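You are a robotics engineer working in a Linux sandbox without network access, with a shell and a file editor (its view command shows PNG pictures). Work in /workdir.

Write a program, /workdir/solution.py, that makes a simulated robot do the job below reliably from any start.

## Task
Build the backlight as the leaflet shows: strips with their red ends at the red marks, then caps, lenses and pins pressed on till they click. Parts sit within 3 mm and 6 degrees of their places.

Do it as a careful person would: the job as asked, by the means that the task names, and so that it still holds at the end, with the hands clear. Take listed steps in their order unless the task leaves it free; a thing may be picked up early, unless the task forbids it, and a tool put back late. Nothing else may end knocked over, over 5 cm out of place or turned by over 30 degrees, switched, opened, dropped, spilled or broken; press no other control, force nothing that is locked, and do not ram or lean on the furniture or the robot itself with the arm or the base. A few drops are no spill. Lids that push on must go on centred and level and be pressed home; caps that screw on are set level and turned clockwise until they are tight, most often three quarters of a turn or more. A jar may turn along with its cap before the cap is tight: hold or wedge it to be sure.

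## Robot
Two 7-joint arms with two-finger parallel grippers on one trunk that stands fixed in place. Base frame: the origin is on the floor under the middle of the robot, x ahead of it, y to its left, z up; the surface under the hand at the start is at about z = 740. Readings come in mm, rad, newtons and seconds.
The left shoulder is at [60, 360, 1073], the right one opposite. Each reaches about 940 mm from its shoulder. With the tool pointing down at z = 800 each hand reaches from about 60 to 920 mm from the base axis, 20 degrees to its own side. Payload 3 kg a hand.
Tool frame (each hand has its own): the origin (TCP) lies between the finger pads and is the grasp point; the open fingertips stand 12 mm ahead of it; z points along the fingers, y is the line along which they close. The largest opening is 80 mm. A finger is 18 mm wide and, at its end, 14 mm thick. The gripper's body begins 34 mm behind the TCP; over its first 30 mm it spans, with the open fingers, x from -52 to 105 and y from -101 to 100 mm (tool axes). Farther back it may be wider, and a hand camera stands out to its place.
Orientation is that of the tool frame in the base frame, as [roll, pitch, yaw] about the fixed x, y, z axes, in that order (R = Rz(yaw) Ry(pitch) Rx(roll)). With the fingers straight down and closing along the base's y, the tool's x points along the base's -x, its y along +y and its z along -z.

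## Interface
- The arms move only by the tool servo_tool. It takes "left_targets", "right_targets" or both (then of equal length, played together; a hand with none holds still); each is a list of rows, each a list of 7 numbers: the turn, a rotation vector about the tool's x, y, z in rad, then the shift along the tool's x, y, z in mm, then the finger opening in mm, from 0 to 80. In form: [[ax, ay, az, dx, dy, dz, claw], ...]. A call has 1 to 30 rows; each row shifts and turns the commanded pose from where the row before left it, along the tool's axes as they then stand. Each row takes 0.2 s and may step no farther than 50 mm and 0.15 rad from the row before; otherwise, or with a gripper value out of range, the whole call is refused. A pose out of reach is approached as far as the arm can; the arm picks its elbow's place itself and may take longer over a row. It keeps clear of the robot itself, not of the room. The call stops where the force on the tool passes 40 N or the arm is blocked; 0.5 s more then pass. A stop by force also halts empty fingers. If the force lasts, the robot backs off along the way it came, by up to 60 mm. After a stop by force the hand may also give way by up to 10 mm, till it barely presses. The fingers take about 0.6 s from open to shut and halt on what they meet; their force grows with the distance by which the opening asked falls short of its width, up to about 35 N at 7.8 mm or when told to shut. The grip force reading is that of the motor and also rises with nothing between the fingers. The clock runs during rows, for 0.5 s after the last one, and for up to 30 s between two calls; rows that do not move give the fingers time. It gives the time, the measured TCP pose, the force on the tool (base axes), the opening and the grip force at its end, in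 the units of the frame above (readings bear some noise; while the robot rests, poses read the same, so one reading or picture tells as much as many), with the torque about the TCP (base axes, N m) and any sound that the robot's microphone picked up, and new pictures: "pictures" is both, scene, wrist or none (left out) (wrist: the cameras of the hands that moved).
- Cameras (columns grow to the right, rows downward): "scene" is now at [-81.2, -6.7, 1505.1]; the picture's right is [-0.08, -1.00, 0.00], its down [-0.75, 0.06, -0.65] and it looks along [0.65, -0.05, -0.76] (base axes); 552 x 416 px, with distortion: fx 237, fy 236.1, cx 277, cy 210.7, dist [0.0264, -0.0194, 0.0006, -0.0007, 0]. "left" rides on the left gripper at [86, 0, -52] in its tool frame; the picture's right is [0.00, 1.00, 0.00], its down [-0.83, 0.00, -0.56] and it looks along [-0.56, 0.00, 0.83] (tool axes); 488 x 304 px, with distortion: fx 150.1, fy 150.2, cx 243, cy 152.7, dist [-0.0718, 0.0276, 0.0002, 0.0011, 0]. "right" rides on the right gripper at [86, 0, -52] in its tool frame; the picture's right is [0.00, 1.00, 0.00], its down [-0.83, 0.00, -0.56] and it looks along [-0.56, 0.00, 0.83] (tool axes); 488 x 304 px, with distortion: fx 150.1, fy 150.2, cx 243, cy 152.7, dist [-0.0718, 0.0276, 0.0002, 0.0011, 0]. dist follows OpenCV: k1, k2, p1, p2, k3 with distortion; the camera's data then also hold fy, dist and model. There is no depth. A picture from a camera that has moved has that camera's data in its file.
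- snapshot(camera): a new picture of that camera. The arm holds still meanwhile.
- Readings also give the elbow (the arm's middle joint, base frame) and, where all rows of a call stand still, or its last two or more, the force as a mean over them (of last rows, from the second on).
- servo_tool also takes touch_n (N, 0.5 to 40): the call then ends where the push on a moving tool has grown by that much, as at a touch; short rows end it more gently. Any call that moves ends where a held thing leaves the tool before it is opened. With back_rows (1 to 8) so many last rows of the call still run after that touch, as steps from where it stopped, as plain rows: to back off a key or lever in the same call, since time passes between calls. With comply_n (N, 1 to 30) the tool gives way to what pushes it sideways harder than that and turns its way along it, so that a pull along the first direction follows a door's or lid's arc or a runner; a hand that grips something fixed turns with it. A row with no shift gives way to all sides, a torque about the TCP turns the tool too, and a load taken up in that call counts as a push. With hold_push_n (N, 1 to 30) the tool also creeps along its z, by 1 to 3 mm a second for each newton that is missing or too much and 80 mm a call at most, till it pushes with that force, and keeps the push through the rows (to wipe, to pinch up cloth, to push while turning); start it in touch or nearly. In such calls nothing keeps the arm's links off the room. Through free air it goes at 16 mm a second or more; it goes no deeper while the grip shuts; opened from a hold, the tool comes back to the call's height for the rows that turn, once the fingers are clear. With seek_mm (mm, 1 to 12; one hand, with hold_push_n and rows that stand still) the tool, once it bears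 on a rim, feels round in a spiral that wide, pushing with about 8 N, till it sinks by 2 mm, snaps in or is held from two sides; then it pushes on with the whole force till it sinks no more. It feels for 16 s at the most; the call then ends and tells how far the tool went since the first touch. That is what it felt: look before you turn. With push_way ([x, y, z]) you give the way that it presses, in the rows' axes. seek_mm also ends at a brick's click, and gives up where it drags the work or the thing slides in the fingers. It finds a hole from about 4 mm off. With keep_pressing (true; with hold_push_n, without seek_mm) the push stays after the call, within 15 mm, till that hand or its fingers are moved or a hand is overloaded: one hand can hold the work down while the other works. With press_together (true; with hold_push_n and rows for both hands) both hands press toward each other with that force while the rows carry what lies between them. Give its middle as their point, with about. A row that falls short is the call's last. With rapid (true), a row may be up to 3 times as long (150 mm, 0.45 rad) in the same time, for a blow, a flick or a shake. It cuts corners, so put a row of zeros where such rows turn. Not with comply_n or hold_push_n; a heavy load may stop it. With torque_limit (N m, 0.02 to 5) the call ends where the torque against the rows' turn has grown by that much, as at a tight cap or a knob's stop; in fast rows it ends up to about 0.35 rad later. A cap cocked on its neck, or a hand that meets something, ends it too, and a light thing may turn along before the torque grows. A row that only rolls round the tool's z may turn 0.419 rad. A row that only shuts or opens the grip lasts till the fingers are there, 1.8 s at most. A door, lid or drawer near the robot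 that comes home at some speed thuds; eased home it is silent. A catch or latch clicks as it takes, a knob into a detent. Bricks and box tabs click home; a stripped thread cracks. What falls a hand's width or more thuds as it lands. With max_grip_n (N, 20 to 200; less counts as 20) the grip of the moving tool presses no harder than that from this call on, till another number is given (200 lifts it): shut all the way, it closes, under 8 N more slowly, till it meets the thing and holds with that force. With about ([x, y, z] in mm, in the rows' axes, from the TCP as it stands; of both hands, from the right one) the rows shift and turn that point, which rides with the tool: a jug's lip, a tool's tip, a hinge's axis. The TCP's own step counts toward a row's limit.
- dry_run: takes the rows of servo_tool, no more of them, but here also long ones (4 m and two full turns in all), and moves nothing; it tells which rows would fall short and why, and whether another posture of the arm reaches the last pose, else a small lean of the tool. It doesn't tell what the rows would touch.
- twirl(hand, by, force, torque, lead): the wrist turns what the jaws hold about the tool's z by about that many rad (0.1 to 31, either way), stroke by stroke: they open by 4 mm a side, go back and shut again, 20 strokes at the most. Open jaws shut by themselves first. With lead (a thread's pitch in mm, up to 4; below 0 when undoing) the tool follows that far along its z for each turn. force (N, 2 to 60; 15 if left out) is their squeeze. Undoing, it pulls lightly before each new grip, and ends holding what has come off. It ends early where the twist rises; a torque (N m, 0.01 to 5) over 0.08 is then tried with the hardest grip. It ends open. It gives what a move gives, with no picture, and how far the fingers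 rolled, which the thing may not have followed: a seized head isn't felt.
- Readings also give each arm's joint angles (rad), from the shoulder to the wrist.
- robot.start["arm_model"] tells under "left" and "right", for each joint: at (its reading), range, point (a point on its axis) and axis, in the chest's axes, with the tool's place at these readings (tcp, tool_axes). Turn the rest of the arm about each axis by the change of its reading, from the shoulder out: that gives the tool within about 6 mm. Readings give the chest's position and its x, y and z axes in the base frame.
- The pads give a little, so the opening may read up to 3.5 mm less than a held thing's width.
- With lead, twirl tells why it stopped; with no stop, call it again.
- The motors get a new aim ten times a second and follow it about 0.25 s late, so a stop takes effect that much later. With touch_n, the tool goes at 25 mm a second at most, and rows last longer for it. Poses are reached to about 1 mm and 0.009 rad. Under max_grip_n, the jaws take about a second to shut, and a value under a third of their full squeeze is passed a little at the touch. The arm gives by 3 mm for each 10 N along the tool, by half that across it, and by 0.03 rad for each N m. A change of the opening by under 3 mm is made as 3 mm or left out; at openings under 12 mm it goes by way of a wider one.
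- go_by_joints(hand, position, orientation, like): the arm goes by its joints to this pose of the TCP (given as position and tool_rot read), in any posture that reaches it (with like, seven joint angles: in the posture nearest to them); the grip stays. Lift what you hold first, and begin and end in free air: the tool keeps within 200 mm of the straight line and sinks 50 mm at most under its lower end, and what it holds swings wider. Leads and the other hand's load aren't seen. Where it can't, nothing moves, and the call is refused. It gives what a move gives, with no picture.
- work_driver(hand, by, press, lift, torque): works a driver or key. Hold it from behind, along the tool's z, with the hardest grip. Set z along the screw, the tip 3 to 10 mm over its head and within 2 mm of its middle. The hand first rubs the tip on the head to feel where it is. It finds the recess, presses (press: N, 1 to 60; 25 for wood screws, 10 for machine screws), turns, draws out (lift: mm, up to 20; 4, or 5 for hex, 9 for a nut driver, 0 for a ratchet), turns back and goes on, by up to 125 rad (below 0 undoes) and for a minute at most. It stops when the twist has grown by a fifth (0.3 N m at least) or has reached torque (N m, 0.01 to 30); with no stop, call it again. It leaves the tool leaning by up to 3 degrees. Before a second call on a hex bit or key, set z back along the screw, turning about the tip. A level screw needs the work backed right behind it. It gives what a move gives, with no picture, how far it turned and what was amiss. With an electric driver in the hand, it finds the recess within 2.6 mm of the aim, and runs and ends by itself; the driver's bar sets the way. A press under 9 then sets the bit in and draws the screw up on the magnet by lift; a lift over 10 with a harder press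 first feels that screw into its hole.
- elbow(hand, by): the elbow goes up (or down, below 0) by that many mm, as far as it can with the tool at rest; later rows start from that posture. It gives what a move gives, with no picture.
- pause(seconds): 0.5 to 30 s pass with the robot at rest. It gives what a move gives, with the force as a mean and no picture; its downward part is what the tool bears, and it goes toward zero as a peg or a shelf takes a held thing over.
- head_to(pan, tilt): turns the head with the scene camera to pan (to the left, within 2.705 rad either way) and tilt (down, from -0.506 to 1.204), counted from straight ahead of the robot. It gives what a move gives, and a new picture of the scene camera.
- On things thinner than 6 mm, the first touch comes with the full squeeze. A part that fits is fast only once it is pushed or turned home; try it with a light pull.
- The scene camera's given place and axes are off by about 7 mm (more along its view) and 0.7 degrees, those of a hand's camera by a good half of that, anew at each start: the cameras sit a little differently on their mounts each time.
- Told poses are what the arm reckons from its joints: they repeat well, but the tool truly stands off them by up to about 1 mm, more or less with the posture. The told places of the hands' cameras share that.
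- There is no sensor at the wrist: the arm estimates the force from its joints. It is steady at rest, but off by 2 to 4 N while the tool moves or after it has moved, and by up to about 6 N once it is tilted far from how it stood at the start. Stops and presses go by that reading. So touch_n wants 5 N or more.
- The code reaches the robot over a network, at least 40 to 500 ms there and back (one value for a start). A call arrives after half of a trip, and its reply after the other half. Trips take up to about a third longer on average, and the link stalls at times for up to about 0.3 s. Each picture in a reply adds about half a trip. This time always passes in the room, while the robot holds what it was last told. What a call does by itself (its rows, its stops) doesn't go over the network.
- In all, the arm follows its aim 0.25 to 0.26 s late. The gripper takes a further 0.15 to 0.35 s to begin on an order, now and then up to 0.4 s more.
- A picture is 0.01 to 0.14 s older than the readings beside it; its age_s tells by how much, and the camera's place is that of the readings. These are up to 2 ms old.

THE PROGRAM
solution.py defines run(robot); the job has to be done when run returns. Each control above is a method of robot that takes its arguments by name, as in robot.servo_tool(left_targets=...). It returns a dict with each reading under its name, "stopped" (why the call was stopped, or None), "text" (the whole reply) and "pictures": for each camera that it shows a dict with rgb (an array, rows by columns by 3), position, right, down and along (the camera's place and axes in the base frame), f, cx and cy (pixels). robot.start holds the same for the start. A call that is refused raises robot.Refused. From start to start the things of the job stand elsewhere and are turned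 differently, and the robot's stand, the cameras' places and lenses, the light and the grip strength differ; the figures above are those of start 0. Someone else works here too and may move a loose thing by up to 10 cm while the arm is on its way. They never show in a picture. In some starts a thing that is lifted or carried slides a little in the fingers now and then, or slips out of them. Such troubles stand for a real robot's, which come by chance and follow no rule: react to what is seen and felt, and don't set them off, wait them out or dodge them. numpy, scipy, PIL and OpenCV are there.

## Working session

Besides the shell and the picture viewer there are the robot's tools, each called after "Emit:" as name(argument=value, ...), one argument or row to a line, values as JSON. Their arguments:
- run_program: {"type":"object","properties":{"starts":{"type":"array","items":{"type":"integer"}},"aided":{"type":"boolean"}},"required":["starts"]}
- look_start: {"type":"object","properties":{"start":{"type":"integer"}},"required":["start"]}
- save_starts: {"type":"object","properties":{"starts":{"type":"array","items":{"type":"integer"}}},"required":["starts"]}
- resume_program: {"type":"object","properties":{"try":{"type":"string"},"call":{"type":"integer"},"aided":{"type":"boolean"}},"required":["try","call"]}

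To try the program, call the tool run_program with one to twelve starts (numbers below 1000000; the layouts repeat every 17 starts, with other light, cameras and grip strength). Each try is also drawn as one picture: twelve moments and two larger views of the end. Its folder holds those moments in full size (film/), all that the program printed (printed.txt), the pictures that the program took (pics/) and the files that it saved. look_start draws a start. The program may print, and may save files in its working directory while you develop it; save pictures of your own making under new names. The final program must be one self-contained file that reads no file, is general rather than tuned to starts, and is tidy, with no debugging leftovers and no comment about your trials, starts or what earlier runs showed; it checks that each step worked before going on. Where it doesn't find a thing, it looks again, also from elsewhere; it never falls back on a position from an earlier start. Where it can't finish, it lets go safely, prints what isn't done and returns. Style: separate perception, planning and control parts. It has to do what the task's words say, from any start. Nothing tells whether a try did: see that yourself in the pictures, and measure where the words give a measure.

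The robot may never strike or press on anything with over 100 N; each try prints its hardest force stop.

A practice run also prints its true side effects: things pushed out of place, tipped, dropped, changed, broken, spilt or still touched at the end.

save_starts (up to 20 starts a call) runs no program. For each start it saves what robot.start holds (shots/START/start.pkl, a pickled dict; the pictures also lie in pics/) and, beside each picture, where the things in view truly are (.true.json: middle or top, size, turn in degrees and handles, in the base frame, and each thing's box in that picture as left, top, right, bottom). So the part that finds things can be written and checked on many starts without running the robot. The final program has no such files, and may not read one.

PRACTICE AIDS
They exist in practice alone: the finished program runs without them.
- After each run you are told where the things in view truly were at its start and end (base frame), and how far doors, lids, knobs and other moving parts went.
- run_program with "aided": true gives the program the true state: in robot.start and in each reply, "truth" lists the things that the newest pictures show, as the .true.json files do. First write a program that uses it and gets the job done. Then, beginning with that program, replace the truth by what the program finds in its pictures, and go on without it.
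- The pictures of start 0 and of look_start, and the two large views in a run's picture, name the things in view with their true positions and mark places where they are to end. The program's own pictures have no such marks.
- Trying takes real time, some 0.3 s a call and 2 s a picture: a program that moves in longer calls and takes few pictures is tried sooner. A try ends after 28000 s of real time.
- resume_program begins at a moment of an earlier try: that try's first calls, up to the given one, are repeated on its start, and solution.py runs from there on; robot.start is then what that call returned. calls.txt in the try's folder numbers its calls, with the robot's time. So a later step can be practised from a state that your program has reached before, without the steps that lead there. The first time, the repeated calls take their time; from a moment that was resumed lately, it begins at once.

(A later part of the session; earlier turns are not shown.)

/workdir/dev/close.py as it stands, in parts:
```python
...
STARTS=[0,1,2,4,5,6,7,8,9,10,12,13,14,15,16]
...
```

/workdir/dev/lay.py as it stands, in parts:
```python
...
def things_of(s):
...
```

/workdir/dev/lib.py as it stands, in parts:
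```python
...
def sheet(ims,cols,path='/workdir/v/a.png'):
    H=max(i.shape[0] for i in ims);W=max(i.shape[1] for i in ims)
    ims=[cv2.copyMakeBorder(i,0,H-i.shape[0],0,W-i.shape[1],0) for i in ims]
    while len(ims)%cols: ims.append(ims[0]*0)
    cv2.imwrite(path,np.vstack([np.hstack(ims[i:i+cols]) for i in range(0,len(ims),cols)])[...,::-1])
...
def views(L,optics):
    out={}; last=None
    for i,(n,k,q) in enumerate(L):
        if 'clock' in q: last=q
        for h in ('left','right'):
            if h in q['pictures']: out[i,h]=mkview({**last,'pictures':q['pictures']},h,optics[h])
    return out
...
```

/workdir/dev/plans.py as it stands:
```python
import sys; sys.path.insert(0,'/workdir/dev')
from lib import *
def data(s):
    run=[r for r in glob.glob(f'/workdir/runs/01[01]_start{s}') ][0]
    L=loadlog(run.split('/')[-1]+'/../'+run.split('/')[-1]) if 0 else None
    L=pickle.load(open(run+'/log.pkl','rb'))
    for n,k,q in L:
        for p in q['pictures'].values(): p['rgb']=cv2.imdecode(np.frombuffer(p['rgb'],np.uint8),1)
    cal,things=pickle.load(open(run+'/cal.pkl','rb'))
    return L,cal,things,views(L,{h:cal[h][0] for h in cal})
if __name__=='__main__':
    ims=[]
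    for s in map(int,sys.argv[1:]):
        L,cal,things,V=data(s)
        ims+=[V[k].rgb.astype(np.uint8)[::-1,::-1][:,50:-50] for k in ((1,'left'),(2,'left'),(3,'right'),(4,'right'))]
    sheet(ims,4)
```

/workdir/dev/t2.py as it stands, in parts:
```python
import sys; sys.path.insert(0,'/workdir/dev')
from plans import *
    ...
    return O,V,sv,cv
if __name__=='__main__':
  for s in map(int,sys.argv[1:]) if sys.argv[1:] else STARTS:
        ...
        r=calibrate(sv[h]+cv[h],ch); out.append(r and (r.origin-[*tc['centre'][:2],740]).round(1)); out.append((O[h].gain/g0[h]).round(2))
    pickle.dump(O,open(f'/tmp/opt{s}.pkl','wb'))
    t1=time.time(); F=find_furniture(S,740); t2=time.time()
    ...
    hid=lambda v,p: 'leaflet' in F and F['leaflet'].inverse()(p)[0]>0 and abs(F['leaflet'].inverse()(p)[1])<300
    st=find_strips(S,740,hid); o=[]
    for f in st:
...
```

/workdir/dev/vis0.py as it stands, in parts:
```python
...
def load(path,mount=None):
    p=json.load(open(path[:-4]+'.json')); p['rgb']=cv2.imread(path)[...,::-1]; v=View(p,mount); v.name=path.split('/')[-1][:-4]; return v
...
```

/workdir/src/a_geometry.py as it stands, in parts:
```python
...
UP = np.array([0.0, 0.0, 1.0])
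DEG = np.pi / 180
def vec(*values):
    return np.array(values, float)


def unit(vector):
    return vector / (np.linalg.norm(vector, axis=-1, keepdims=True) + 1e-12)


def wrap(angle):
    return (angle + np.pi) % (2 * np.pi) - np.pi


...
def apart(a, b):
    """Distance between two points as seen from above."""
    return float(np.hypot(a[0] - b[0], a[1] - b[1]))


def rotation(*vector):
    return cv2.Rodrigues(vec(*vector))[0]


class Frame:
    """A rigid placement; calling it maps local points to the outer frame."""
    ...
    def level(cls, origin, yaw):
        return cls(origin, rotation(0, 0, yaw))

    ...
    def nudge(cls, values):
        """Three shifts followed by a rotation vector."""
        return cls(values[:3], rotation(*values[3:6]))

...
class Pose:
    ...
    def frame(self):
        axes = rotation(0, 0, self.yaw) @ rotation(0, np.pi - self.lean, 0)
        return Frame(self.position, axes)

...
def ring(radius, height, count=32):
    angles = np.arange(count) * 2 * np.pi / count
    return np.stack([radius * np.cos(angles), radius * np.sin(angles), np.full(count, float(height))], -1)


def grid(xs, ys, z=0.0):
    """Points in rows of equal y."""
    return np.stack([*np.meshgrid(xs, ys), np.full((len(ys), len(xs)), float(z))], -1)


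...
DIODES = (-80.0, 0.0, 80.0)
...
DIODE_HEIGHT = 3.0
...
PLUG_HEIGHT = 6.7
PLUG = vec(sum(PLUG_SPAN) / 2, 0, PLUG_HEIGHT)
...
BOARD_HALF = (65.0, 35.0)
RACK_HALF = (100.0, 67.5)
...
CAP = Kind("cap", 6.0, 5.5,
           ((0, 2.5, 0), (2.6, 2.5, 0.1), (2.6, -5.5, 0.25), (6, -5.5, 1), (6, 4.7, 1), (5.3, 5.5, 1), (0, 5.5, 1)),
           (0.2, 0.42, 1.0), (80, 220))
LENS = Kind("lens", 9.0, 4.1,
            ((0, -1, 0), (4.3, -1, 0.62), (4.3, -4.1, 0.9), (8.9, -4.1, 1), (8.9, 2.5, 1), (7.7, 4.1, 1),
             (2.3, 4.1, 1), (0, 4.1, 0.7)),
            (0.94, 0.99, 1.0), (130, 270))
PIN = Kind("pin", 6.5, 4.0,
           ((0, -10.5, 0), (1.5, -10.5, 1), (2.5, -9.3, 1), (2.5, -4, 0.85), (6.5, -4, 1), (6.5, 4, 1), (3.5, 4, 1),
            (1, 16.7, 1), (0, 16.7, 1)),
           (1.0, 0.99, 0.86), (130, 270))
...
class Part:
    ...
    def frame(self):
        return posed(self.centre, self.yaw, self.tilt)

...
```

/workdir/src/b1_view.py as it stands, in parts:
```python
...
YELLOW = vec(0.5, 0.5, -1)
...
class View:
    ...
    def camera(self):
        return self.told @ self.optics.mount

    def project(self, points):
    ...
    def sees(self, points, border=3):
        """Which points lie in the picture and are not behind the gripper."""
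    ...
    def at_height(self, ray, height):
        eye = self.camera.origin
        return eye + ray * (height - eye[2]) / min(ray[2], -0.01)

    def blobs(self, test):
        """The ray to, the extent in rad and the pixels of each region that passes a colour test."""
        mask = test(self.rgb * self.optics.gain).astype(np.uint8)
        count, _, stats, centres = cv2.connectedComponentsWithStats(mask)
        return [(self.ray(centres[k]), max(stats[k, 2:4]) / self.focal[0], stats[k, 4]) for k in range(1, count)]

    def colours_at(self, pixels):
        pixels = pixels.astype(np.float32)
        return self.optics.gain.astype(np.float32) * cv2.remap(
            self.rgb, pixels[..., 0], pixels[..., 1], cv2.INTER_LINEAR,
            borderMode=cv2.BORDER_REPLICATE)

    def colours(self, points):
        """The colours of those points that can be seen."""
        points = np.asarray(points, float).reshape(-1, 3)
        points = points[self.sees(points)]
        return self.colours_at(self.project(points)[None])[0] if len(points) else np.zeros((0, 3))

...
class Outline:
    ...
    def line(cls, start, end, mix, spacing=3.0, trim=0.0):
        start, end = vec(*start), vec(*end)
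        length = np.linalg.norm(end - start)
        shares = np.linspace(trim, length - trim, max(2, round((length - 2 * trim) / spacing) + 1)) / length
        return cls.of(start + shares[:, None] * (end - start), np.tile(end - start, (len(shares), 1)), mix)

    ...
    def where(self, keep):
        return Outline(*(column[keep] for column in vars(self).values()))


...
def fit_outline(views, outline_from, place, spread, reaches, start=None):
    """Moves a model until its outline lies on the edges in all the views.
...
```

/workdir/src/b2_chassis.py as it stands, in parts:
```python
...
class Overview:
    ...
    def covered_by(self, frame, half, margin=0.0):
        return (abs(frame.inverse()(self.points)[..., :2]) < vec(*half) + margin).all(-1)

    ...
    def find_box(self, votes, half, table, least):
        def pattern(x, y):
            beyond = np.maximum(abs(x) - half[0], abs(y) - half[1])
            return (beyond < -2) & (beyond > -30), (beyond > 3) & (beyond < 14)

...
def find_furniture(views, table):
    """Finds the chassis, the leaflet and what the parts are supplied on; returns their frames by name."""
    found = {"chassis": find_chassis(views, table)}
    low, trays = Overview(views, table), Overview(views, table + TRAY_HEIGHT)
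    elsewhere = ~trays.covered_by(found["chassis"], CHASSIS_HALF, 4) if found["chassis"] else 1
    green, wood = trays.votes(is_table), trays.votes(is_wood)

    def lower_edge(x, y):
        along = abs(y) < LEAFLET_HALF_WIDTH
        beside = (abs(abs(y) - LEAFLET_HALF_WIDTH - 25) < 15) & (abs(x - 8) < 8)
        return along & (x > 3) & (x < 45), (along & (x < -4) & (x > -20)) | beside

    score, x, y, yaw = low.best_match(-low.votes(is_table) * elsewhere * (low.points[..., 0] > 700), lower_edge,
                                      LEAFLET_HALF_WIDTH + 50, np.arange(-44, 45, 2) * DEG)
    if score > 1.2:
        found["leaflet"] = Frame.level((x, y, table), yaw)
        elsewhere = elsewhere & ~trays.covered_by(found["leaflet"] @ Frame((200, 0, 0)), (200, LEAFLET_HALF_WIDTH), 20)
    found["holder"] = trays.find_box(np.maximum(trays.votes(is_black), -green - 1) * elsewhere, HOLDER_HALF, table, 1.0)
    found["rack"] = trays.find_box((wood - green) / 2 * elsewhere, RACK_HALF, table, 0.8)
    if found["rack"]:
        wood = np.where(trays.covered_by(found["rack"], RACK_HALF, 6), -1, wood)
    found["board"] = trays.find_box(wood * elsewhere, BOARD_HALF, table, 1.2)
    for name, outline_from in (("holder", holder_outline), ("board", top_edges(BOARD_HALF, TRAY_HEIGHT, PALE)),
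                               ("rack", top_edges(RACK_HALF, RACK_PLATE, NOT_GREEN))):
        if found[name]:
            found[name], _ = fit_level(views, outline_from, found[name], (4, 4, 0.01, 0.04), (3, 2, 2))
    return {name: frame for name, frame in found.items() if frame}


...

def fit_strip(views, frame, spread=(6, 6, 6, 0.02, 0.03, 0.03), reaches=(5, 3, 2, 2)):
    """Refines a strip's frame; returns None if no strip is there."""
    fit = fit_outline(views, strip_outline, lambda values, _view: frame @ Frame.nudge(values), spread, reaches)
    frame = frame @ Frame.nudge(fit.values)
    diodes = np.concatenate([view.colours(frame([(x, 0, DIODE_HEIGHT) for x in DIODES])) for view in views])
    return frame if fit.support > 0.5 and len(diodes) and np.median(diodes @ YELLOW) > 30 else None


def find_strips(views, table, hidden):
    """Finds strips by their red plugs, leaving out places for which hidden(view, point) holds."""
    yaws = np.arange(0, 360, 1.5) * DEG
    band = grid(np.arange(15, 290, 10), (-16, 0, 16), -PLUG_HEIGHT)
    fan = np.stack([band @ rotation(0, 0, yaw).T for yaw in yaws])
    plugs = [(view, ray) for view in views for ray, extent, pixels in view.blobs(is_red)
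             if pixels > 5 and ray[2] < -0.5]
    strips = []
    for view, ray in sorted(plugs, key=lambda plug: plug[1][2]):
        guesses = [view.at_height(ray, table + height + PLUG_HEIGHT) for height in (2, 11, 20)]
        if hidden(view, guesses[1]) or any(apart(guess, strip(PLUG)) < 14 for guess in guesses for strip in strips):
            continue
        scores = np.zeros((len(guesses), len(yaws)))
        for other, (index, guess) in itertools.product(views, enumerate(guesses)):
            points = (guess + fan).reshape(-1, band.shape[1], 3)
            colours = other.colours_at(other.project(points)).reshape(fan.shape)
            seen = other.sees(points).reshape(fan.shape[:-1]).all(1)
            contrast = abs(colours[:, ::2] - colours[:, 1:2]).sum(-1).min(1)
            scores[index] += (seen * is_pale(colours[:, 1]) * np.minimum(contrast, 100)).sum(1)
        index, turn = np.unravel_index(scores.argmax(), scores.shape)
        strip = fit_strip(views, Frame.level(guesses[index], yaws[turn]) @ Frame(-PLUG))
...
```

```bash
cd /workdir; python3 - <<'E'
p='src/b2_chassis.py'; s=open(p).read()
a=s.index('    found["rack"] = trays.find_box'); b=s.index('    for name, outline_from in (("holder"')
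s=s[:a]+'''    found["board"] = trays.find_box(wood * elsewhere, BOARD_HALF, table, 1.3)
    if found["board"]:
        elsewhere = elsewhere & ~trays.covered_by(found["board"], BOARD_HALF, 6)
    found["rack"] = trays.find_box(np.where(elsewhere, np.maximum(wood, 0) - green, -1), RACK_HALF, table, 1.0)
'''+s[b:]
s=s.replace('''    diodes = np.concatenate([view.colours(frame([(x, 0, DIODE_HEIGHT) for x in DIODES])) for view in views])
    return frame if fit.support > 0.5 and len(diodes) and np.median(diodes @ YELLOW) > 30 else None
''','''    diodes = np.concatenate([view.colours(frame([(x, 0, DIODE_HEIGHT) for x in DIODES])) for view in views])
    print('      fit',frame.origin,round(frame.yaw/DEG),round(fit.support,2),(diodes@YELLOW).round())
    return frame if fit.support > 0.5 and len(diodes) and np.median(diodes @ YELLOW) > 30 else None
''')
open(p,'w').write(s)
E
python3 dev/t2.py 2 4 5 7 13 15 16
```

```text
2 [-0.8  0.6 -0. ] [0.99 1.   1.  ] [ 0.  -0.3 -0. ] [0.99 1.   1.02] 0.9 2.3
     chassis [-0.  0.] 0 holder [-1. -0.] -0 board [ 0. -1.] -0 rack [ 11. 541.] 0 leaflet [-1.  2.] 1
      fit [ 672.91 -322.93  760.4 ] 0 0.99 [110.  91.  78.  68.  50.  44.  77.  60.]
      fit [ 672.96 -272.84  760.21] 0 0.96 [97. 90. 68. 52. 50. 79. 64.]
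      fit [613.69 -27.76 744.73] 93 0.23 [-3. -0. -1. -3.  0.  2.  1. -1.  1. -0. -3. -4.]
      fit [ 672.95 -222.67  760.06] 0 0.96 [103.  79.  83.  84.  69.]
      fit [677.43 -28.85 746.66] 89 0.29 [-1. -2. -1. -1. -2. -0.  2.  2.  1.  1.  2. -1.  1.]
      fit [737.79 -28.82 746.39] 90 0.29 [-0. -1.  1.  1.  3.  3.  5.  3.  1.]
    strips 3 [-0.1 -0.9  0.4] -0.1 t0.8 [-0.  -0.8  0.2] -0.0 t0.2 [-0.1 -0.7  0.1] -0.1 t0.3 1.3
4 [-0.2  1.9 -0. ] [1.   1.   0.98] [ 0.2  0.8 -0. ] [0.99 1.   1.02] 0.9 2.1
     chassis [0. 1.] 1 holder [-0.  1.] 0 board [ 1. -0.] 0 rack [-31. 544.] 3 leaflet [-4. 45.] -2
      fit [ 754.14 -376.94  760.27] -3 1.0 [97. 58. 45. 48. 47.]
      fit [ 619.53 -169.62  738.85] 86 0.19 [ 4. 59.  1.  2.  3.  2.  2.  2.]
      fit [570.39 -30.84 745.6 ] -99 0.22 [1. 1. 0. 3. 1. 1. 2. 1. 0. 0.]
      fit [ 626.43 -119.11  735.73] 85 0.19 [ 4.  2.  1.  1.  5.  3.  2. -1.  1.  1.  0.]
      fit [635.49 -38.08 736.43] -95 0.21 [ 5.  1.  2.  5.  3.  0.  3. -1.  2.  1.  1.  1.]
      fit [686.92 -43.88 745.93] -96 0.29 [4. 2. 3. 2. 7. 3. 1. 8. 2. 3. 2. 4.]
      fit [ 756.84 -326.93  760.08] -3 0.99 [72. 49. 49. 44. 43.]
      fit [ 622.64 -133.38  737.5 ] 88 0.19 [ 1. -1.  2.  5.  3.  1.  2.  1. -0.]
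    strips 2 [ 0.1 -0.9  0.3] -0.3 t0.5 [ 0.8 -0.9  0.1] -0.3 t0.5 1.7
5 [ 1.  -0.1 -0. ] [1.   1.   0.99] [ 0.2 -1.1 -0. ] [0.96 1.   1.01] 0.8 2.0
     chassis [ 1. -1.] -0 holder [2. 1.] -0 board [-0. -1.] -0 rack [3. 0.] -0 leaflet [5. 3.] -1
      fit [ 730.47 -337.52  760.59] 0 0.99 [100.  97.  67.  57.  40.]
      fit [543.31  12.26 743.7 ] -97 0.23 [-6. -1. -0. -0.  3. -1.  0. -1. -1. -0.]
      fit [ 595.1  -137.76  739.12] 85 0.15 [-0. 47. -1. -3. -3. -2. -1. -9. -2. -1.]
      fit [608.86   8.22 738.22] -95 0.2 [-1. -1.  0. -1.  1. -2.  0.  3.  1.  0. -0. -2.]
      fit [659.51   2.87 746.37] -94 0.29 [ 2.  0.  2. -1. -1.  2.  2.  3.  0.  2.  1. -0. -0.]
      fit [598.79 -86.33 738.91] 84 0.18 [ 0. -1. -0.  1. -6.  0.  0. -0.  0. -1.  0.]
      fit [ 592.82 -144.36  752.04] 88 0.18 [-0. 49.  0.  1.  0. -2. -5. -0. -2.]
      fit [601.41 -77.68 735.46] 86 0.18 [-1.  1. -1. -5. -5.  1.  1.  1.  0. -1. -0.]
      fit [ 600.04 -119.06  737.28] 87 0.18 [ -1.  -9.  -5.  -3. -12.   2.  -1.  -8.   0.  -3.]
      fit [ 597.45 -166.61  740.22] 87 0.16 [ 0. -7. -3. -5. -0.  1. 23.  0. -2.]
    strips 1 [-0.5 -1.5  0.6] -0.3 t0.3 2.1
7 [-0.2  1.3 -0. ] [0.99 1.   0.97] [ 0.1 -0.2 -0. ] [1.01 1.   1.  ] 0.8 2.1
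     chassis [0. 0.] 0 holder [0. 1.] -0 board [ 1. -0.] -1 rack [ 2. -0.] -0 leaflet ?[852. -32.]
      fit [ 718.77 -376.16  760.37] -1 0.98 [73. 64. 57. 48. 43. 41.]
      fit [ 717.88 -426.06  760.37] -1 0.99 [91. 51. 53. 51. 49. 34.]
      fit [ 719.88 -326.08  760.41] -1 0.98 [75. 67. 52. 48. 36. 42. 49.]
      fit [ 540.83 -239.06  748.54] 177 0.2 [1. 1. 1. 1. 3. 2. 2.]
      fit [536.63 -96.51 760.82] 177 0.15 [ 1.  1.  2.  1.  1.  2. -0. -4.]
      fit [ 532.49 -159.89  758.16] 174 0.26 [-0.  0.  2.  1. -1.  1.  0. -2.]
      fit [ 547.04 -177.04  748.51] 176 0.24 [ 1.  2.  2.  1.  0.  2.  1. -0.]
      fit [ 534.99 -211.16  748.32] 174 0.22 [-0. -1.  1. -0.  3.  2. -6.]
      fit [ 555.03 -104.59  736.74] 174 0.24 [-2. -0.  0.  1.  2.  1.  0.  2. -0.  0.]
      fit [ 542.89 -112.76  748.8 ] 175 0.18 [-0.  1.  0.  1.  1.  2.  1. -0.]
    strips 3 [-0.2 -0.2  0.4] -0.2 t0.4 [-0.1 -0.1  0.4] -0.2 t0.3 [-0.1 -0.1  0.4] -0.3 t0.5 2.1
13 [ 1. -0. -0.] [0.98 1.   0.98] [ 0.3 -0.8 -0. ] [1.02 1.   1.01] 0.8 2.0
     chassis [ 1. -0.] 0 holder [ 1. -0.] 0 board [-0. -1.] -0 rack [0. 1.] -1 leaflet [ 2. 16.] -1
      fit [547.04   9.03 745.02] -95 0.23 [ 0.  1. -0.  2.  1.  1.  3. -1.  2.]
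      fit [ 674.25 -321.69  760.53] 0 0.99 [108.  98.  85.  81.  56.  57.]
      fit [613.67   6.42 738.2 ] -94 0.2 [-1.  3.  1.  3.  2. -1. -0. -0.  1.  0.  2.  1.]
      fit [ 536.88 -121.55  743.84] 91 0.27 [ 1.  4.  0. 42. -0.  0. -8.  1.  2.]
      fit [674.6    2.17 737.28] -92 0.21 [ 4.  2.  3.  2.  1.  3.  1.  2. -0.  1.  6.  2.  0.]
      fit [ 535.49 -121.59  748.04] 86 0.25 [ 0.  1.  1. -5.  0.  1. -8. -1.  2.]
      fit [539.69 -71.31 749.66] 88 0.3 [ 3.  0.  2.  0.  1. -0.  1.  2. -0.]
      fit [538.59 -70.84 748.01] 87 0.29 [ 0.  0.  2.  0.  0.  0. -1.  1.  0.]
      fit [ 537.55 -101.9   748.56] 87 0.29 [ 2. -4.  1. -3.  0.  1. -6. -1.  1.]
      fit [ 535.99 -143.92  750.39] 87 0.28 [ 2. 31.  2.  2. 36. -1.  1. 29. -1.  2.]
    strips 1 [ 0.2 -0.7  0.5] -0.5 t0.4 2.0
15 [-1.  -0.4 -0. ] [0.99 1.   0.98] [-0.3 -0.2 -0. ] [1.01 1.   0.99] 0.9 2.3
     chassis [-1. -0.] 0 holder [-0.  0.] 0 board [-0. -0.] -0 rack [1. 1.] -0 leaflet [-2. -3.] -1
      fit [538.82  23.13 744.34] -94 0.25 [-0.  1. -1.  1.  1.  1. -1.  1. -2.]
      fit [603.91  22.09 736.  ] -91 0.2 [ 2.  1. -0.  0.  2. -3. -0. -1. -1. -0. -2. -0.]
      fit [ 689.16 -329.37  760.55] -2 0.99 [91. 71. 59. 64. 57.]
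      fit [656.41  20.47 746.12] -91 0.3 [ 1.  1.  1.  0. -2. -0.  1. -1.  0.  1.  1. -2.]
      fit [ 532.99 -124.5   743.95] 93 0.19 [ 1. 50. -2. -9.  1.  1. -9.  2.  3.]
      fit [ 560.24 -133.42  751.9 ] 85 0.17 [ 0. 31.  3. -1. 56. -0. -1. 10.  1. -2.]
      fit [534.95 -69.47 738.34] 93 0.15 [-1. -1. -4. -0. -5.  1. -2.  2. -3. -1.]
      fit [566.78 -72.35 746.44] 89 0.22 [ 0.  1. -1.  0.  1.  1. -0.  1. -3.  0.]
      fit [563.45 -99.48 745.31] 86 0.14 [-0. -5.  1. -8.  0.  1. -6. -1.  3.]
      fit [ 561.79 -153.42  744.69] 86 0.15 [-0. -3. -4.  1. -4. -0. -0. 24. -0. -3.]
    strips 1 [ 0.2 -0.4  0.6] -0.1 t1.0 2.1
16 [-0.1 -0.3 -0. ] [0.99 1.   1.  ] [ 0.3 -1.1 -0. ] [0.99 1.   1.02] 0.9 2.7
     chassis [ 0. -1.] -0 holder [ 0. -0.] 0 board [ 0. -1.] 0 rack [  3. 539.] 2 leaflet [-3. -4.] 0
      fit [641.69  21.09 742.67] -97 0.23 [-2.  0. -2. -1. -0.  1. -1.  2.  0. -2. -1. -2. -3.]
      fit [ 673.2  -323.35  759.63] 0 0.99 [78. 77. 58. 47. 46. 54. 49.]
      fit [698.38  11.61 746.62] -94 0.29 [-1. -1. -0. -2.  1. -0.  2.  2. -0. -1. -2.  1.]
      fit [ 673.34 -273.18  759.67] 0 0.99 [73. 76. 50. 45. 58. 47.]
      fit [759.15   8.46 745.74] -95 0.3 [-0. -2. -3. -2. -0. -1.  1. -0.  3.]
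      fit [ 673.23 -223.06  759.67] 0 0.97 [71. 75. 65. 50. 58. 43.]
    strips 3 [ 0.2 -1.3 -0.4] -0.2 t1.8 [ 0.3 -1.2 -0.3] -0.1 t1.3 [ 0.2 -1.1 -0.3] -0.1 t0.7 1.3
```

```bash
cd /workdir; python3 - <<'E'
p='src/b2_chassis.py'; s=open(p).read()
s=s.replace("np.where(elsewhere, np.maximum(wood, 0) - green, -1), RACK_HALF, table, 1.0)","np.where(elsewhere, (wood - green) / 2, -1), RACK_HALF, table, 0.9)")
a=s.index('def fit_strip(')
s=s[:a]+'''def fit_strip(views, frame, spread=(6, 6, 6, 0.02, 0.03, 0.03), reaches=(5, 3, 2, 2)):
    """Refines a strip's frame; returns None if no strip is there."""
    fit = fit_outline(views, strip_outline, lambda values, _view: frame @ Frame.nudge(values), spread, reaches)
    return frame @ Frame.nudge(fit.values) if fit.support > 0.6 and fit.count > 30 else None


def find_strips(views, table):
    """Finds strips by a red plug with three yellow diodes in line."""
    yaws = np.arange(0, 360, 0.5) * DEG
    probes = np.array([[(x + dx, 0, DIODE_HEIGHT) for dx in (0, -9, 9)] for x in DIODES]) - PLUG
    fan = np.stack([probes @ rotation(0, 0, yaw).T for yaw in yaws])
    plugs = [(view, ray) for view in views for ray, _, pixels in view.blobs(is_red) if pixels > 5 and ray[2] < -0.5]
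    strips = []
    for view, ray in sorted(plugs, key=lambda plug: plug[1][2]):
        guesses = np.array([view.at_height(ray, table + height + PLUG_HEIGHT) for height in range(2, 24, 3)])
        if any(apart(guess, strip(PLUG)) < 12 for guess in guesses for strip in strips):
            continue
        points = (guesses[:, None, None, None] + fan).reshape(-1, 3, 3)
        yellow = np.array([other.colours_at(other.project(points)) @ YELLOW for other in views])
        seen = np.array([other.sees(points[:, 0]) for other in views])
        contrast = (seen * (yellow[..., 0] - yellow[..., 1:].max(-1))).max(0).clip(0, 50)
        scores = contrast.reshape(len(guesses), len(yaws), len(DIODES)).sum(-1)
        index, turn = np.unravel_index(scores.argmax(), scores.shape)
        strip = scores.max() > 45 and fit_strip(views, Frame.level(guesses[index], yaws[turn]) @ Frame(-PLUG))
        if strip and all(apart(strip.origin, other.origin) > 12 for other in strips):
            strips.append(strip)
    return strips
'''
open(p,'w').write(s)
E
sed -i 's/find_strips(S,740,hid)/find_strips(S,740)/' dev/t2.py; python3 dev/t2.py | grep -v '^[0-9]'
```

```text
     chassis [0. 0.] -0 holder [1. 1.] 0 board [ 1. -1.] 0 rack [1. 1.] -0 leaflet [ 1. -0.] -2
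    strips 3 [ 0.6 -0.3  0.3] 0.0 t0.5 [ 0.5 -0.1  0. ] -0.0 t0.7 [ 0.4  0.1 -0. ] 0.1 t1.1 0.9
     chassis [-0.  1.] 0 holder [0. 2.] -0 board [-0.  0.] -0 rack [1. 1.] -0 leaflet [-5. 78.] -1
    strips 3 [-0.2  0.1 -0.3] -0.1 t0.3 [-0.2  0.3 -0.7] -0.0 t0.5 [-0.1  0.5 -0.7] -0.1 t0.7 0.7
     chassis [-0.  0.] 0 holder [-1. -0.] -0 board [ 0. -1.] -0 rack MISSING leaflet [-1.  2.] 1
    strips 3 [-0.1 -0.9  0.4] -0.1 t0.8 [-0.  -0.8  0.2] -0.0 t0.2 [-0.  -0.7  0.1] -0.1 t0.3 0.9
     chassis [0. 1.] 1 holder [-0.  1.] 0 board [ 1. -0.] 0 rack MISSING leaflet [-4. 45.] -2
    strips 3 [ 0.1 -0.9  0.4] -0.3 t0.5 [ 0.8 -1.   0.2] -0.3 t0.6 [ 0.8  0.4 -0.3] -0.5 t0.6 0.5
     chassis [ 1. -1.] -0 holder [2. 1.] -0 board [-0. -1.] -0 rack [3. 0.] -0 leaflet [5. 3.] -1
    strips 3 [-0.5 -1.5  0.6] -0.3 t0.3 [-0.2 -1.3  0.2] -0.2 t0.1 [ 0.2 -1.1  0. ] -0.2 t0.1 0.6
     chassis [-0.  0.] 0 holder [-0.  1.] 0 board [-0. -0.] -0 rack [-0.  1.] -0 leaflet [ 5. 17.] -1
    strips 3 [-0.1 -0.4 -0. ] -0.5 t0.2 [-0.6 -0.4  0. ] -0.5 t0.4 [-0.  -0.2 -0.3] -0.5 t0.1 0.8
     chassis [0. 0.] 0 holder [0. 1.] -0 board [ 1. -0.] -1 rack [ 2. -0.] -0 leaflet ?[852. -32.]
    strips 3 [-0.2 -0.2  0.4] -0.2 t0.4 [-0.1 -0.1  0.4] -0.2 t0.3 [-0.1 -0.1  0.4] -0.3 t0.5 1.2
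     chassis [0. 0.] 0 holder [0. 0.] 0 board [0. 0.] 0 rack [-1.  0.] -0 leaflet [-2. -3.] -2
    strips 3 [0.5 0.5 0.6] -0.2 t0.6 [0.2 0.3 0.6] -0.2 t0.5 [0.  0.  0.8] -0.2 t0.1 1.1
     chassis [-0.  0.] 0 holder ?[677. 220.] board ?[ 733. -430.] rack [-2.  0.] -0 leaflet [2. 7.] -1
    strips 3 [-0.6 -0.8 -0.2] -0.2 t0.7 [-0.9 -0.8 -0.2] -0.2 t0.3 [-0.4 -0.8 -0.2] -0.2 t0.3 0.9
     chassis [-1.  1.] 0 holder [-0.  1.] -0 board [-2. -1.] 0 rack [-0.  0.] -1 leaflet [-1. -1.] 0
    strips 3 [-0.5  0.  -0.3] -0.5 t0.5 [-1.4  0.3 -0.3] -0.4 t0.2 [-1.2  0.2 -0.1] -0.5 t0.2 0.8
     chassis [-0. -1.] -0 holder [ 1. -0.] 0 board [-1. -1.] -0 rack [2. 1.] -0 leaflet [ 6. 37.] 1
    strips 3 [-0.1 -0.7  0.1] 0.0 t0.1 [ 0.  -0.2  0.3] -0.0 t0.2 [-0.  -0.6  0.3] 0.0 t0.4 0.9
     chassis [ 1. -0.] 0 holder [ 1. -0.] 0 board [-0. -1.] -0 rack [0. 1.] -1 leaflet [ 2. 16.] -1
    strips 3 [ 0.3 -0.7  0.5] -0.5 t0.4 [-0.3 -0.6  0.3] -0.5 t0.5 [ 0.3 -0.6  0.3] -0.6 t0.3 0.6
     chassis [0. 1.] -0 holder [1. 2.] 0 board [-0. -0.] -0 rack [1. 2.] -0 leaflet [-0.  8.] 0
    strips 3 [ 0.6  0.4 -0.6] -0.3 t0.8 [-0.2  0.6 -0.6] -0.2 t0.9 [-0.   0.7 -0.5] -0.3 t0.7 0.9
     chassis [-1. -0.] 0 holder [-0.  0.] 0 board [-0. -0.] -0 rack [1. 1.] -0 leaflet [-2. -3.] -1
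    strips 3 [ 0.2 -0.4  0.6] -0.1 t1.0 [-0.1 -0.6  1. ] -0.2 t0.8 [-0.2 -0.7  1.1] -0.3 t0.6 0.5
     chassis [ 0. -1.] -0 holder [ 0. -0.] 0 board [ 0. -1.] 0 rack MISSING leaflet [-3. -4.] 0
    strips 3 [ 0.2 -1.4 -0.4] -0.2 t1.8 [ 0.3 -1.2 -0.3] -0.1 t1.3 [ 0.2 -1.1 -0.3] -0.1 t0.7 0.5
```

```bash
cd /workdir; python3 - <<'E'
p='src/b2_chassis.py'; s=open(p).read()
s=s.replace("return (beyond < -2) & (beyond > -30), (beyond > 3) & (beyond < 14)","return beyond < -2, (beyond > 3) & (beyond < 14)")
s=s.replace("RACK_HALF, table, 0.9)","RACK_HALF, table, 0.7)")
open(p,'w').write(s)
E
cat > src/b3_parts.py <<'E'


# =============================================================================
# Perception: the small parts
# =============================================================================

@functools.lru_cache
def surface(kind):
    """Dense points on a part, with their normals and albedos."""
    points, normals, albedos = [], [], []
    for (r0, z0, _), (r1, z1, albedo) in zip(kind.profile, kind.profile[1:]):
        length = np.hypot(r1 - r0, z1 - z0)
        for share in np.arange(0.15, length, 0.3) / length:
            radius = r0 + share * (r1 - r0)
            spokes = ring(1, 0, int(radius * 21) + 4)
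            points.append(radius * spokes + (z0 + share * (z1 - z0)) * UP)
            normals.append((spokes * (z1 - z0) - (r1 - r0) * UP) / length)
            albedos.append(np.full(len(spokes), albedo))
    return np.vstack(points), np.vstack(normals), np.concatenate(albedos)


@dataclass
class Sighting:
    """A part as matched in one view: the ray to its centre and how well its picture is explained."""
    part: Part
    eye: np.ndarray
    gain: float
    quality: float

    @property
    def ray(self):
        return unit(self.part.centre - self.eye)


class Patch:
    """A small square of a view, redrawn as if the camera faced it, in which parts are matched."""

    GRAIN = 0.5
    STAMP = 42

    def __init__(self, view, centre, scope):
        self.eye = view.camera.origin
        ahead = unit(centre - self.eye)
        right = unit(np.cross(view.camera.axes[:, 1], ahead))
        self.frame = Frame(centre, np.stack([right, np.cross(ahead, right), ahead], -1))
        self.distance = np.linalg.norm(centre - self.eye)
        self.blur = 0.8 * self.distance / view.focal[0] / self.GRAIN
        self.scope = round(scope / self.GRAIN)
        steps = np.arange(-self.scope - 2 * self.STAMP, self.scope + 2 * self.STAMP + 1) * self.GRAIN
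        points = self.frame(grid(steps, steps))
        rgb = view.colours_at(view.project(points))
        inner = np.s_[self.STAMP:-self.STAMP, self.STAMP:-self.STAMP]
        self.background = cv2.medianBlur(rgb.clip(0, 255).astype(np.uint8), 2 * self.STAMP + 1)[inner].astype(np.float32)
        self.difference = rgb[inner] - self.background
        self.seen = view.sees(points[inner]).astype(np.float32)

    def draw(self, part):
        """How a part in the middle of the patch would cover it, and how light it would be."""
        points, normals, albedos = surface(part.kind)
        turn = part.frame.axes
        local = points @ (turn.T @ self.frame.axes)
        cells = np.round(local[:, :2] / (1 + local[:, 2:] / self.distance) / self.GRAIN).astype(int) + self.STAMP
        order = np.argsort(-local[:, 2])
        order = order[((cells >= 0) & (cells <= 2 * self.STAMP)).all(1)[order]]
        cover, light = np.zeros((2, 2 * self.STAMP + 1, 2 * self.STAMP + 1), np.float32)
        light[cells[order, 1], cells[order, 0]] = (albedos * (0.48 + 0.52 * (normals @ turn[2]).clip(-0.3, 1)))[order]
        cover[cells[:, 1].clip(0, 2 * self.STAMP), cells[:, 0].clip(0, 2 * self.STAMP)] = 1
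        return [cv2.GaussianBlur(layer, (0, 0), self.blur) for layer in (cover, light)]

    def match(self, part):
        """Slides a part's picture over the patch to where it explains most of what differs from the background."""
        def slide(image, stamp):
            return cv2.matchTemplate(image * self.seen, stamp, cv2.TM_CCORR)

        cover, light = self.draw(part)
        colour = np.float32(part.kind.colour)
        agreement = slide(self.difference @ colour, light) + slide(self.background @ colour, light * cover)
        energy = slide(np.float32(colour @ colour), light ** 2) + 1e-3
        hiding = (2 * slide((self.difference * self.background).sum(-1), cover)
                  + slide((self.background ** 2).sum(-1), cover ** 2))
        brightness = (agreement / energy).clip(*part.kind.brightness)
        gains = 2 * brightness * agreement - brightness ** 2 * energy - hiding
        row, column = (index + 1 for index in np.unravel_index(gains[1:-1, 1:-1].argmax(), gains[1:-1, 1:-1].shape))
        shift = [index - self.scope + np.clip((a - c) / min(2 * (a - 2 * b + c), -1e-6), -1, 1)
                 for index, (a, b, c) in ((column, gains[row, column - 1:column + 2]),
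                                          (row, gains[row - 1:row + 2, column]))]
        around = cv2.dilate((cover > 0.2).astype(np.float32), np.ones((7, 7), np.uint8))
        window = np.s_[row:row + len(cover), column:column + len(cover)]
        total = ((self.difference[window] ** 2).sum(-1) * self.seen[window] * around).sum()
        shown = (self.seen[window] * cover).sum() / cover.sum()
        centre = self.frame(vec(*shift, 0) * self.GRAIN)
        return Sighting(replace(part, centre=centre), self.eye, gains[row, column] * self.GRAIN ** 2,
                        gains[row, column] / (total + 1) * (shown > 0.6))


def attitudes(kind):
    """The ways in which a part may rest on a level surface."""
    standing = [(0.0, 0.0)] if kind is PIN else [(0.0, 0.0), (0.0, np.pi)]
    return standing + [(yaw, np.pi / 2) for yaw in np.arange(0, 360, 20) * DEG]


def identify(view, near, kinds, scope):
    """The kind, attitude and place that best explain what a view shows near a point."""
    patch = Patch(view, near, scope)
    best = max((patch.match(Part(kind, near, *attitude)) for kind in kinds for attitude in attitudes(kind)),
               key=lambda sighting: sighting.gain)
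    return best


def refine_attitude(views, part, scope=3.0):
    """Turns and tips a lying part until it best matches all the views; returns their sightings."""
    patches = [Patch(view, part.centre, scope) for view in views]

    def gain(trial):
        return sum(patch.match(trial).gain for patch in patches)

    part = max((part, replace(part, yaw=part.yaw + np.pi, tilt=np.pi - part.tilt)), key=gain)
    for name, step in (("yaw", 8), ("tilt", 15), ("yaw", 4), ("tilt", 7), ("yaw", 2)):
        part = max((replace(part, **{name: getattr(part, name) + k * step * DEG}) for k in (0, -1, 1, -2, 2)), key=gain)
    return [patch.match(part) for patch in patches]
E
cat > dev/t3.py <<'E'
import sys; sys.path.insert(0,'/workdir/dev')
from plans import *
from lay import things_of
from close import STARTS
KIND={'cap':CAP,'lens':LENS,'pin':PIN}
def setup(s):
    L,cal,things,V=data(s); O=pickle.load(open(f'/tmp/opt{s}.pkl','rb')); return views(L,O),things_of(s)
def pic(view,part,k=2):
    p=Patch(view,part.centre,0); c,l=p.draw(part); im=p.difference+p.background
    m=p.background*(1-c[...,None])+l[...,None]*vec(*part.kind.colour)*(160 if part.kind is CAP else 210)
    return cv2.resize(np.hstack([im,m]).clip(0,255).astype(np.uint8),None,fx=k,fy=k)
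if __name__=='__main__':
  ims=[]; rng=np.random.default_rng(0); n=0; errs=[]; t0=time.time()
  for s in STARTS:
    V,T=setup(s)
    for t in T:
        kind=KIND.get(t['name'].split()[-1])
        if not kind: continue
        c=vec(*t['centre'])
        cand=[(-unit(v.camera.origin-c)[2]+np.linalg.norm(v.camera.origin-c)/300,k) for k,v in V.items() if v.sees(c+ring(14,0,8),8).all() and np.linalg.norm(v.camera.origin-c)<230]
        if not cand: continue
        v=V[min(cand)[1]]; ang=np.arccos(unit(v.camera.origin-c)[2])/DEG
        if ang>50: continue
        g=identify(v,c+rng.normal(0,2,3)*[1,1,0],[CAP] if kind is CAP else [LENS,PIN],8); n+=1
        if 0.1<g.part.tilt<3: g=refine_attitude([v],g.part)[0]
        p=g.part; e=v.at_height(g.ray,c[2])-c
        bad=p.kind is not kind or abs(p.tilt/DEG-t['tilt'])>12 or (30<t['tilt']<150 and abs(wrap(p.yaw-t['yaw']*DEG))>8*DEG and kind is PIN) or g.quality<.7
        if kind is not PIN and t['tilt']<5: errs.append(e[:2])
        if bad or 10<t['tilt']<170 and kind is not PIN:
            print('BAD' if bad else '   ',s,kind.name,c,'t',t['tilt'],'y',t['yaw'],'->',p.kind.name,round(p.tilt/DEG),round(wrap(p.yaw)/DEG),'q',round(g.quality,2),'ang',round(ang),round(np.linalg.norm(v.camera.origin-c)),e[:2])
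            ims.append(cv2.putText(pic(v,p),f'{s} {kind.name}',(2,14),0,.5,(255,255,0)))
  print(n,np.std(errs,0),np.abs(errs).max(0),time.time()-t0); sheet(ims,5)
E
python3 dev/t3.py;  python3 dev/t2.py 2 4 16 7 | grep rack
```

```text
BAD 0 cap [ 805. -533.  745.] t 0 y -76.0 -> cap 75 -92 q 0.69 ang 4 136 [ 0.61 -1.29]
    1 lens [696. 130. 749.] t 95 y 142.0 -> lens 90 -124 q 0.96 ang 15 141 [-1.07  0.69]
BAD 1 pin [522. 281. 746.] t 90 y -145.0 -> pin 90 -56 q 0.9 ang 5 140 [-1.2   4.02]
BAD 2 cap [ 622. -399.  757.] t 0 y -72.0 -> cap 97 136 q 0.83 ang 33 146 [ 0.68 -1.29]
BAD 2 pin [742. 398. 746.] t 90 y 33.0 -> pin 90 124 q 0.9 ang 14 148 [ 0.72 -2.64]
BAD 4 pin [507. 190. 746.] t 90 y 108.0 -> pin 90 20 q 0.92 ang 3 149 [-3.88  0.13]
    4 cap [ 814. -434.  746.] t 85 y 35.0 -> cap 90 38 q 0.71 ang 25 110 [-0.29  0.64]
BAD 5 cap [ 904. -315.  745.] t 0 y 97.0 -> cap 90 20 q 0.84 ang 49 139 [ 0.21 -1.41]
BAD 5 pin [442.  76. 746.] t 90 y -161.0 -> pin 90 -70 q 0.9 ang 5 135 [0.  3.6]
BAD 5 pin [457. 221. 746.] t 90 y 22.0 -> pin 83 112 q 0.87 ang 5 135 [ 1.69 -3.27]
BAD 6 pin [613. 341. 749.] t 64 y 84.0 -> pin 75 -58 q 0.92 ang 3 145 [-1.95  3.95]
BAD 6 pin [493. 221. 746.] t 90 y 75.0 -> pin 97 -14 q 0.86 ang 3 145 [-3.55  1.85]
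BAD 8 pin [538. 306. 746.] t 90 y 124.0 -> pin 97 -148 q 0.81 ang 42 199 [4.65 3.65]
BAD 10 pin [659. 438. 746.] t 90 y 110.0 -> lens 127 16 q -28.71 ang 3 149 [-8.86  5.69]
BAD 10 pin [438. 260. 746.] t 90 y 61.0 -> pin 90 -14 q 0.87 ang 2 148 [-3.63  1.47]
BAD 12 pin [505. 242. 746.] t 90 y -110.0 -> pin 83 160 q 0.86 ang 2 137 [ 3.94 -1.76]
BAD 13 cap [ 850. -342.  745.] t 0 y 48.0 -> cap 90 16 q 0.84 ang 38 140 [-0.41 -0.47]
BAD 13 pin [471. 206. 746.] t 90 y 76.0 -> pin 90 -12 q 0.9 ang 3 139 [-3.09  1.25]
BAD 13 pin [641. 190. 746.] t 90 y -3.0 -> pin 83 -92 q 0.94 ang 3 140 [0.52 3.21]
BAD 14 lens [802. 195. 749.] t 90 y -1.0 -> lens 105 80 q 0.84 ang 42 154 [-0.79 -0.42]
BAD 14 cap [ 898. -363.  745.] t 0 y 86.0 -> cap 90 16 q 0.87 ang 40 169 [ 0.76 -0.16]
BAD 14 cap [ 818. -451.  746.] t 85 y -5.0 -> cap 75 -88 q 0.57 ang 36 160 [-0.3  -0.97]
BAD 14 pin [631. 395. 746.] t 90 y 1.0 -> pin 90 90 q 0.92 ang 5 137 [ 0.46 -2.06]
BAD 15 cap [ 719. -396.  757.] t 0 y -86.0 -> cap 90 138 q 0.72 ang 45 181 [ 0.55 -0.65]
BAD 15 cap [ 815. -485.  745.] t 0 y -98.0 -> cap 75 -60 q 0.67 ang 2 141 [ 1.06 -1.34]
BAD 15 cap [ 779. -423.  745.] t 0 y -147.0 -> cap 0 0 q 0.6 ang 25 156 [ 0.39 -0.28]
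BAD 15 pin [412. 287. 746.] t 90 y 154.0 -> pin 90 62 q 0.95 ang 4 151 [-2.36 -3.51]
BAD 15 pin [558. 236. 746.] t 90 y 34.0 -> pin 83 124 q 0.96 ang 4 151 [ 0.62 -3.23]
    16 lens [699. 202. 749.] t 90 y 0.0 -> lens 90 -88 q 0.98 ang 10 139 [-0.6   0.12]
BAD 16 pin [482. 277. 746.] t 90 y 91.0 -> pin 90 -178 q 0.96 ang 5 139 [2.57 0.73]
BAD 16 pin [488. 180. 746.] t 90 y 157.0 -> pin 82 66 q 0.96 ang 5 139 [-1.7  -3.56]
147 [0.77 0.86] [1.67 3.05] 34.55184769630432
     chassis [-0.  0.] 0 holder [-1. -0.] -0 board [ 0. -1.] -0 rack [ 1. -1.] -0 leaflet [-1.  2.] 1
     chassis [0. 1.] 1 holder [-0.  1.] 0 board [ 1. -0.] 0 rack [ 5. -0.] -0 leaflet [-4. 45.] -2
     chassis [ 0. -1.] -0 holder [ 0. -0.] 0 board [ 0. -1.] 0 rack [1. 0.] -0 leaflet [-3. -4.] 0
     chassis [0. 0.] 0 holder [0. 1.] -0 board [ 1. -0.] -1 rack [ 2. -0.] -0 leaflet ?[852. -32.]
```

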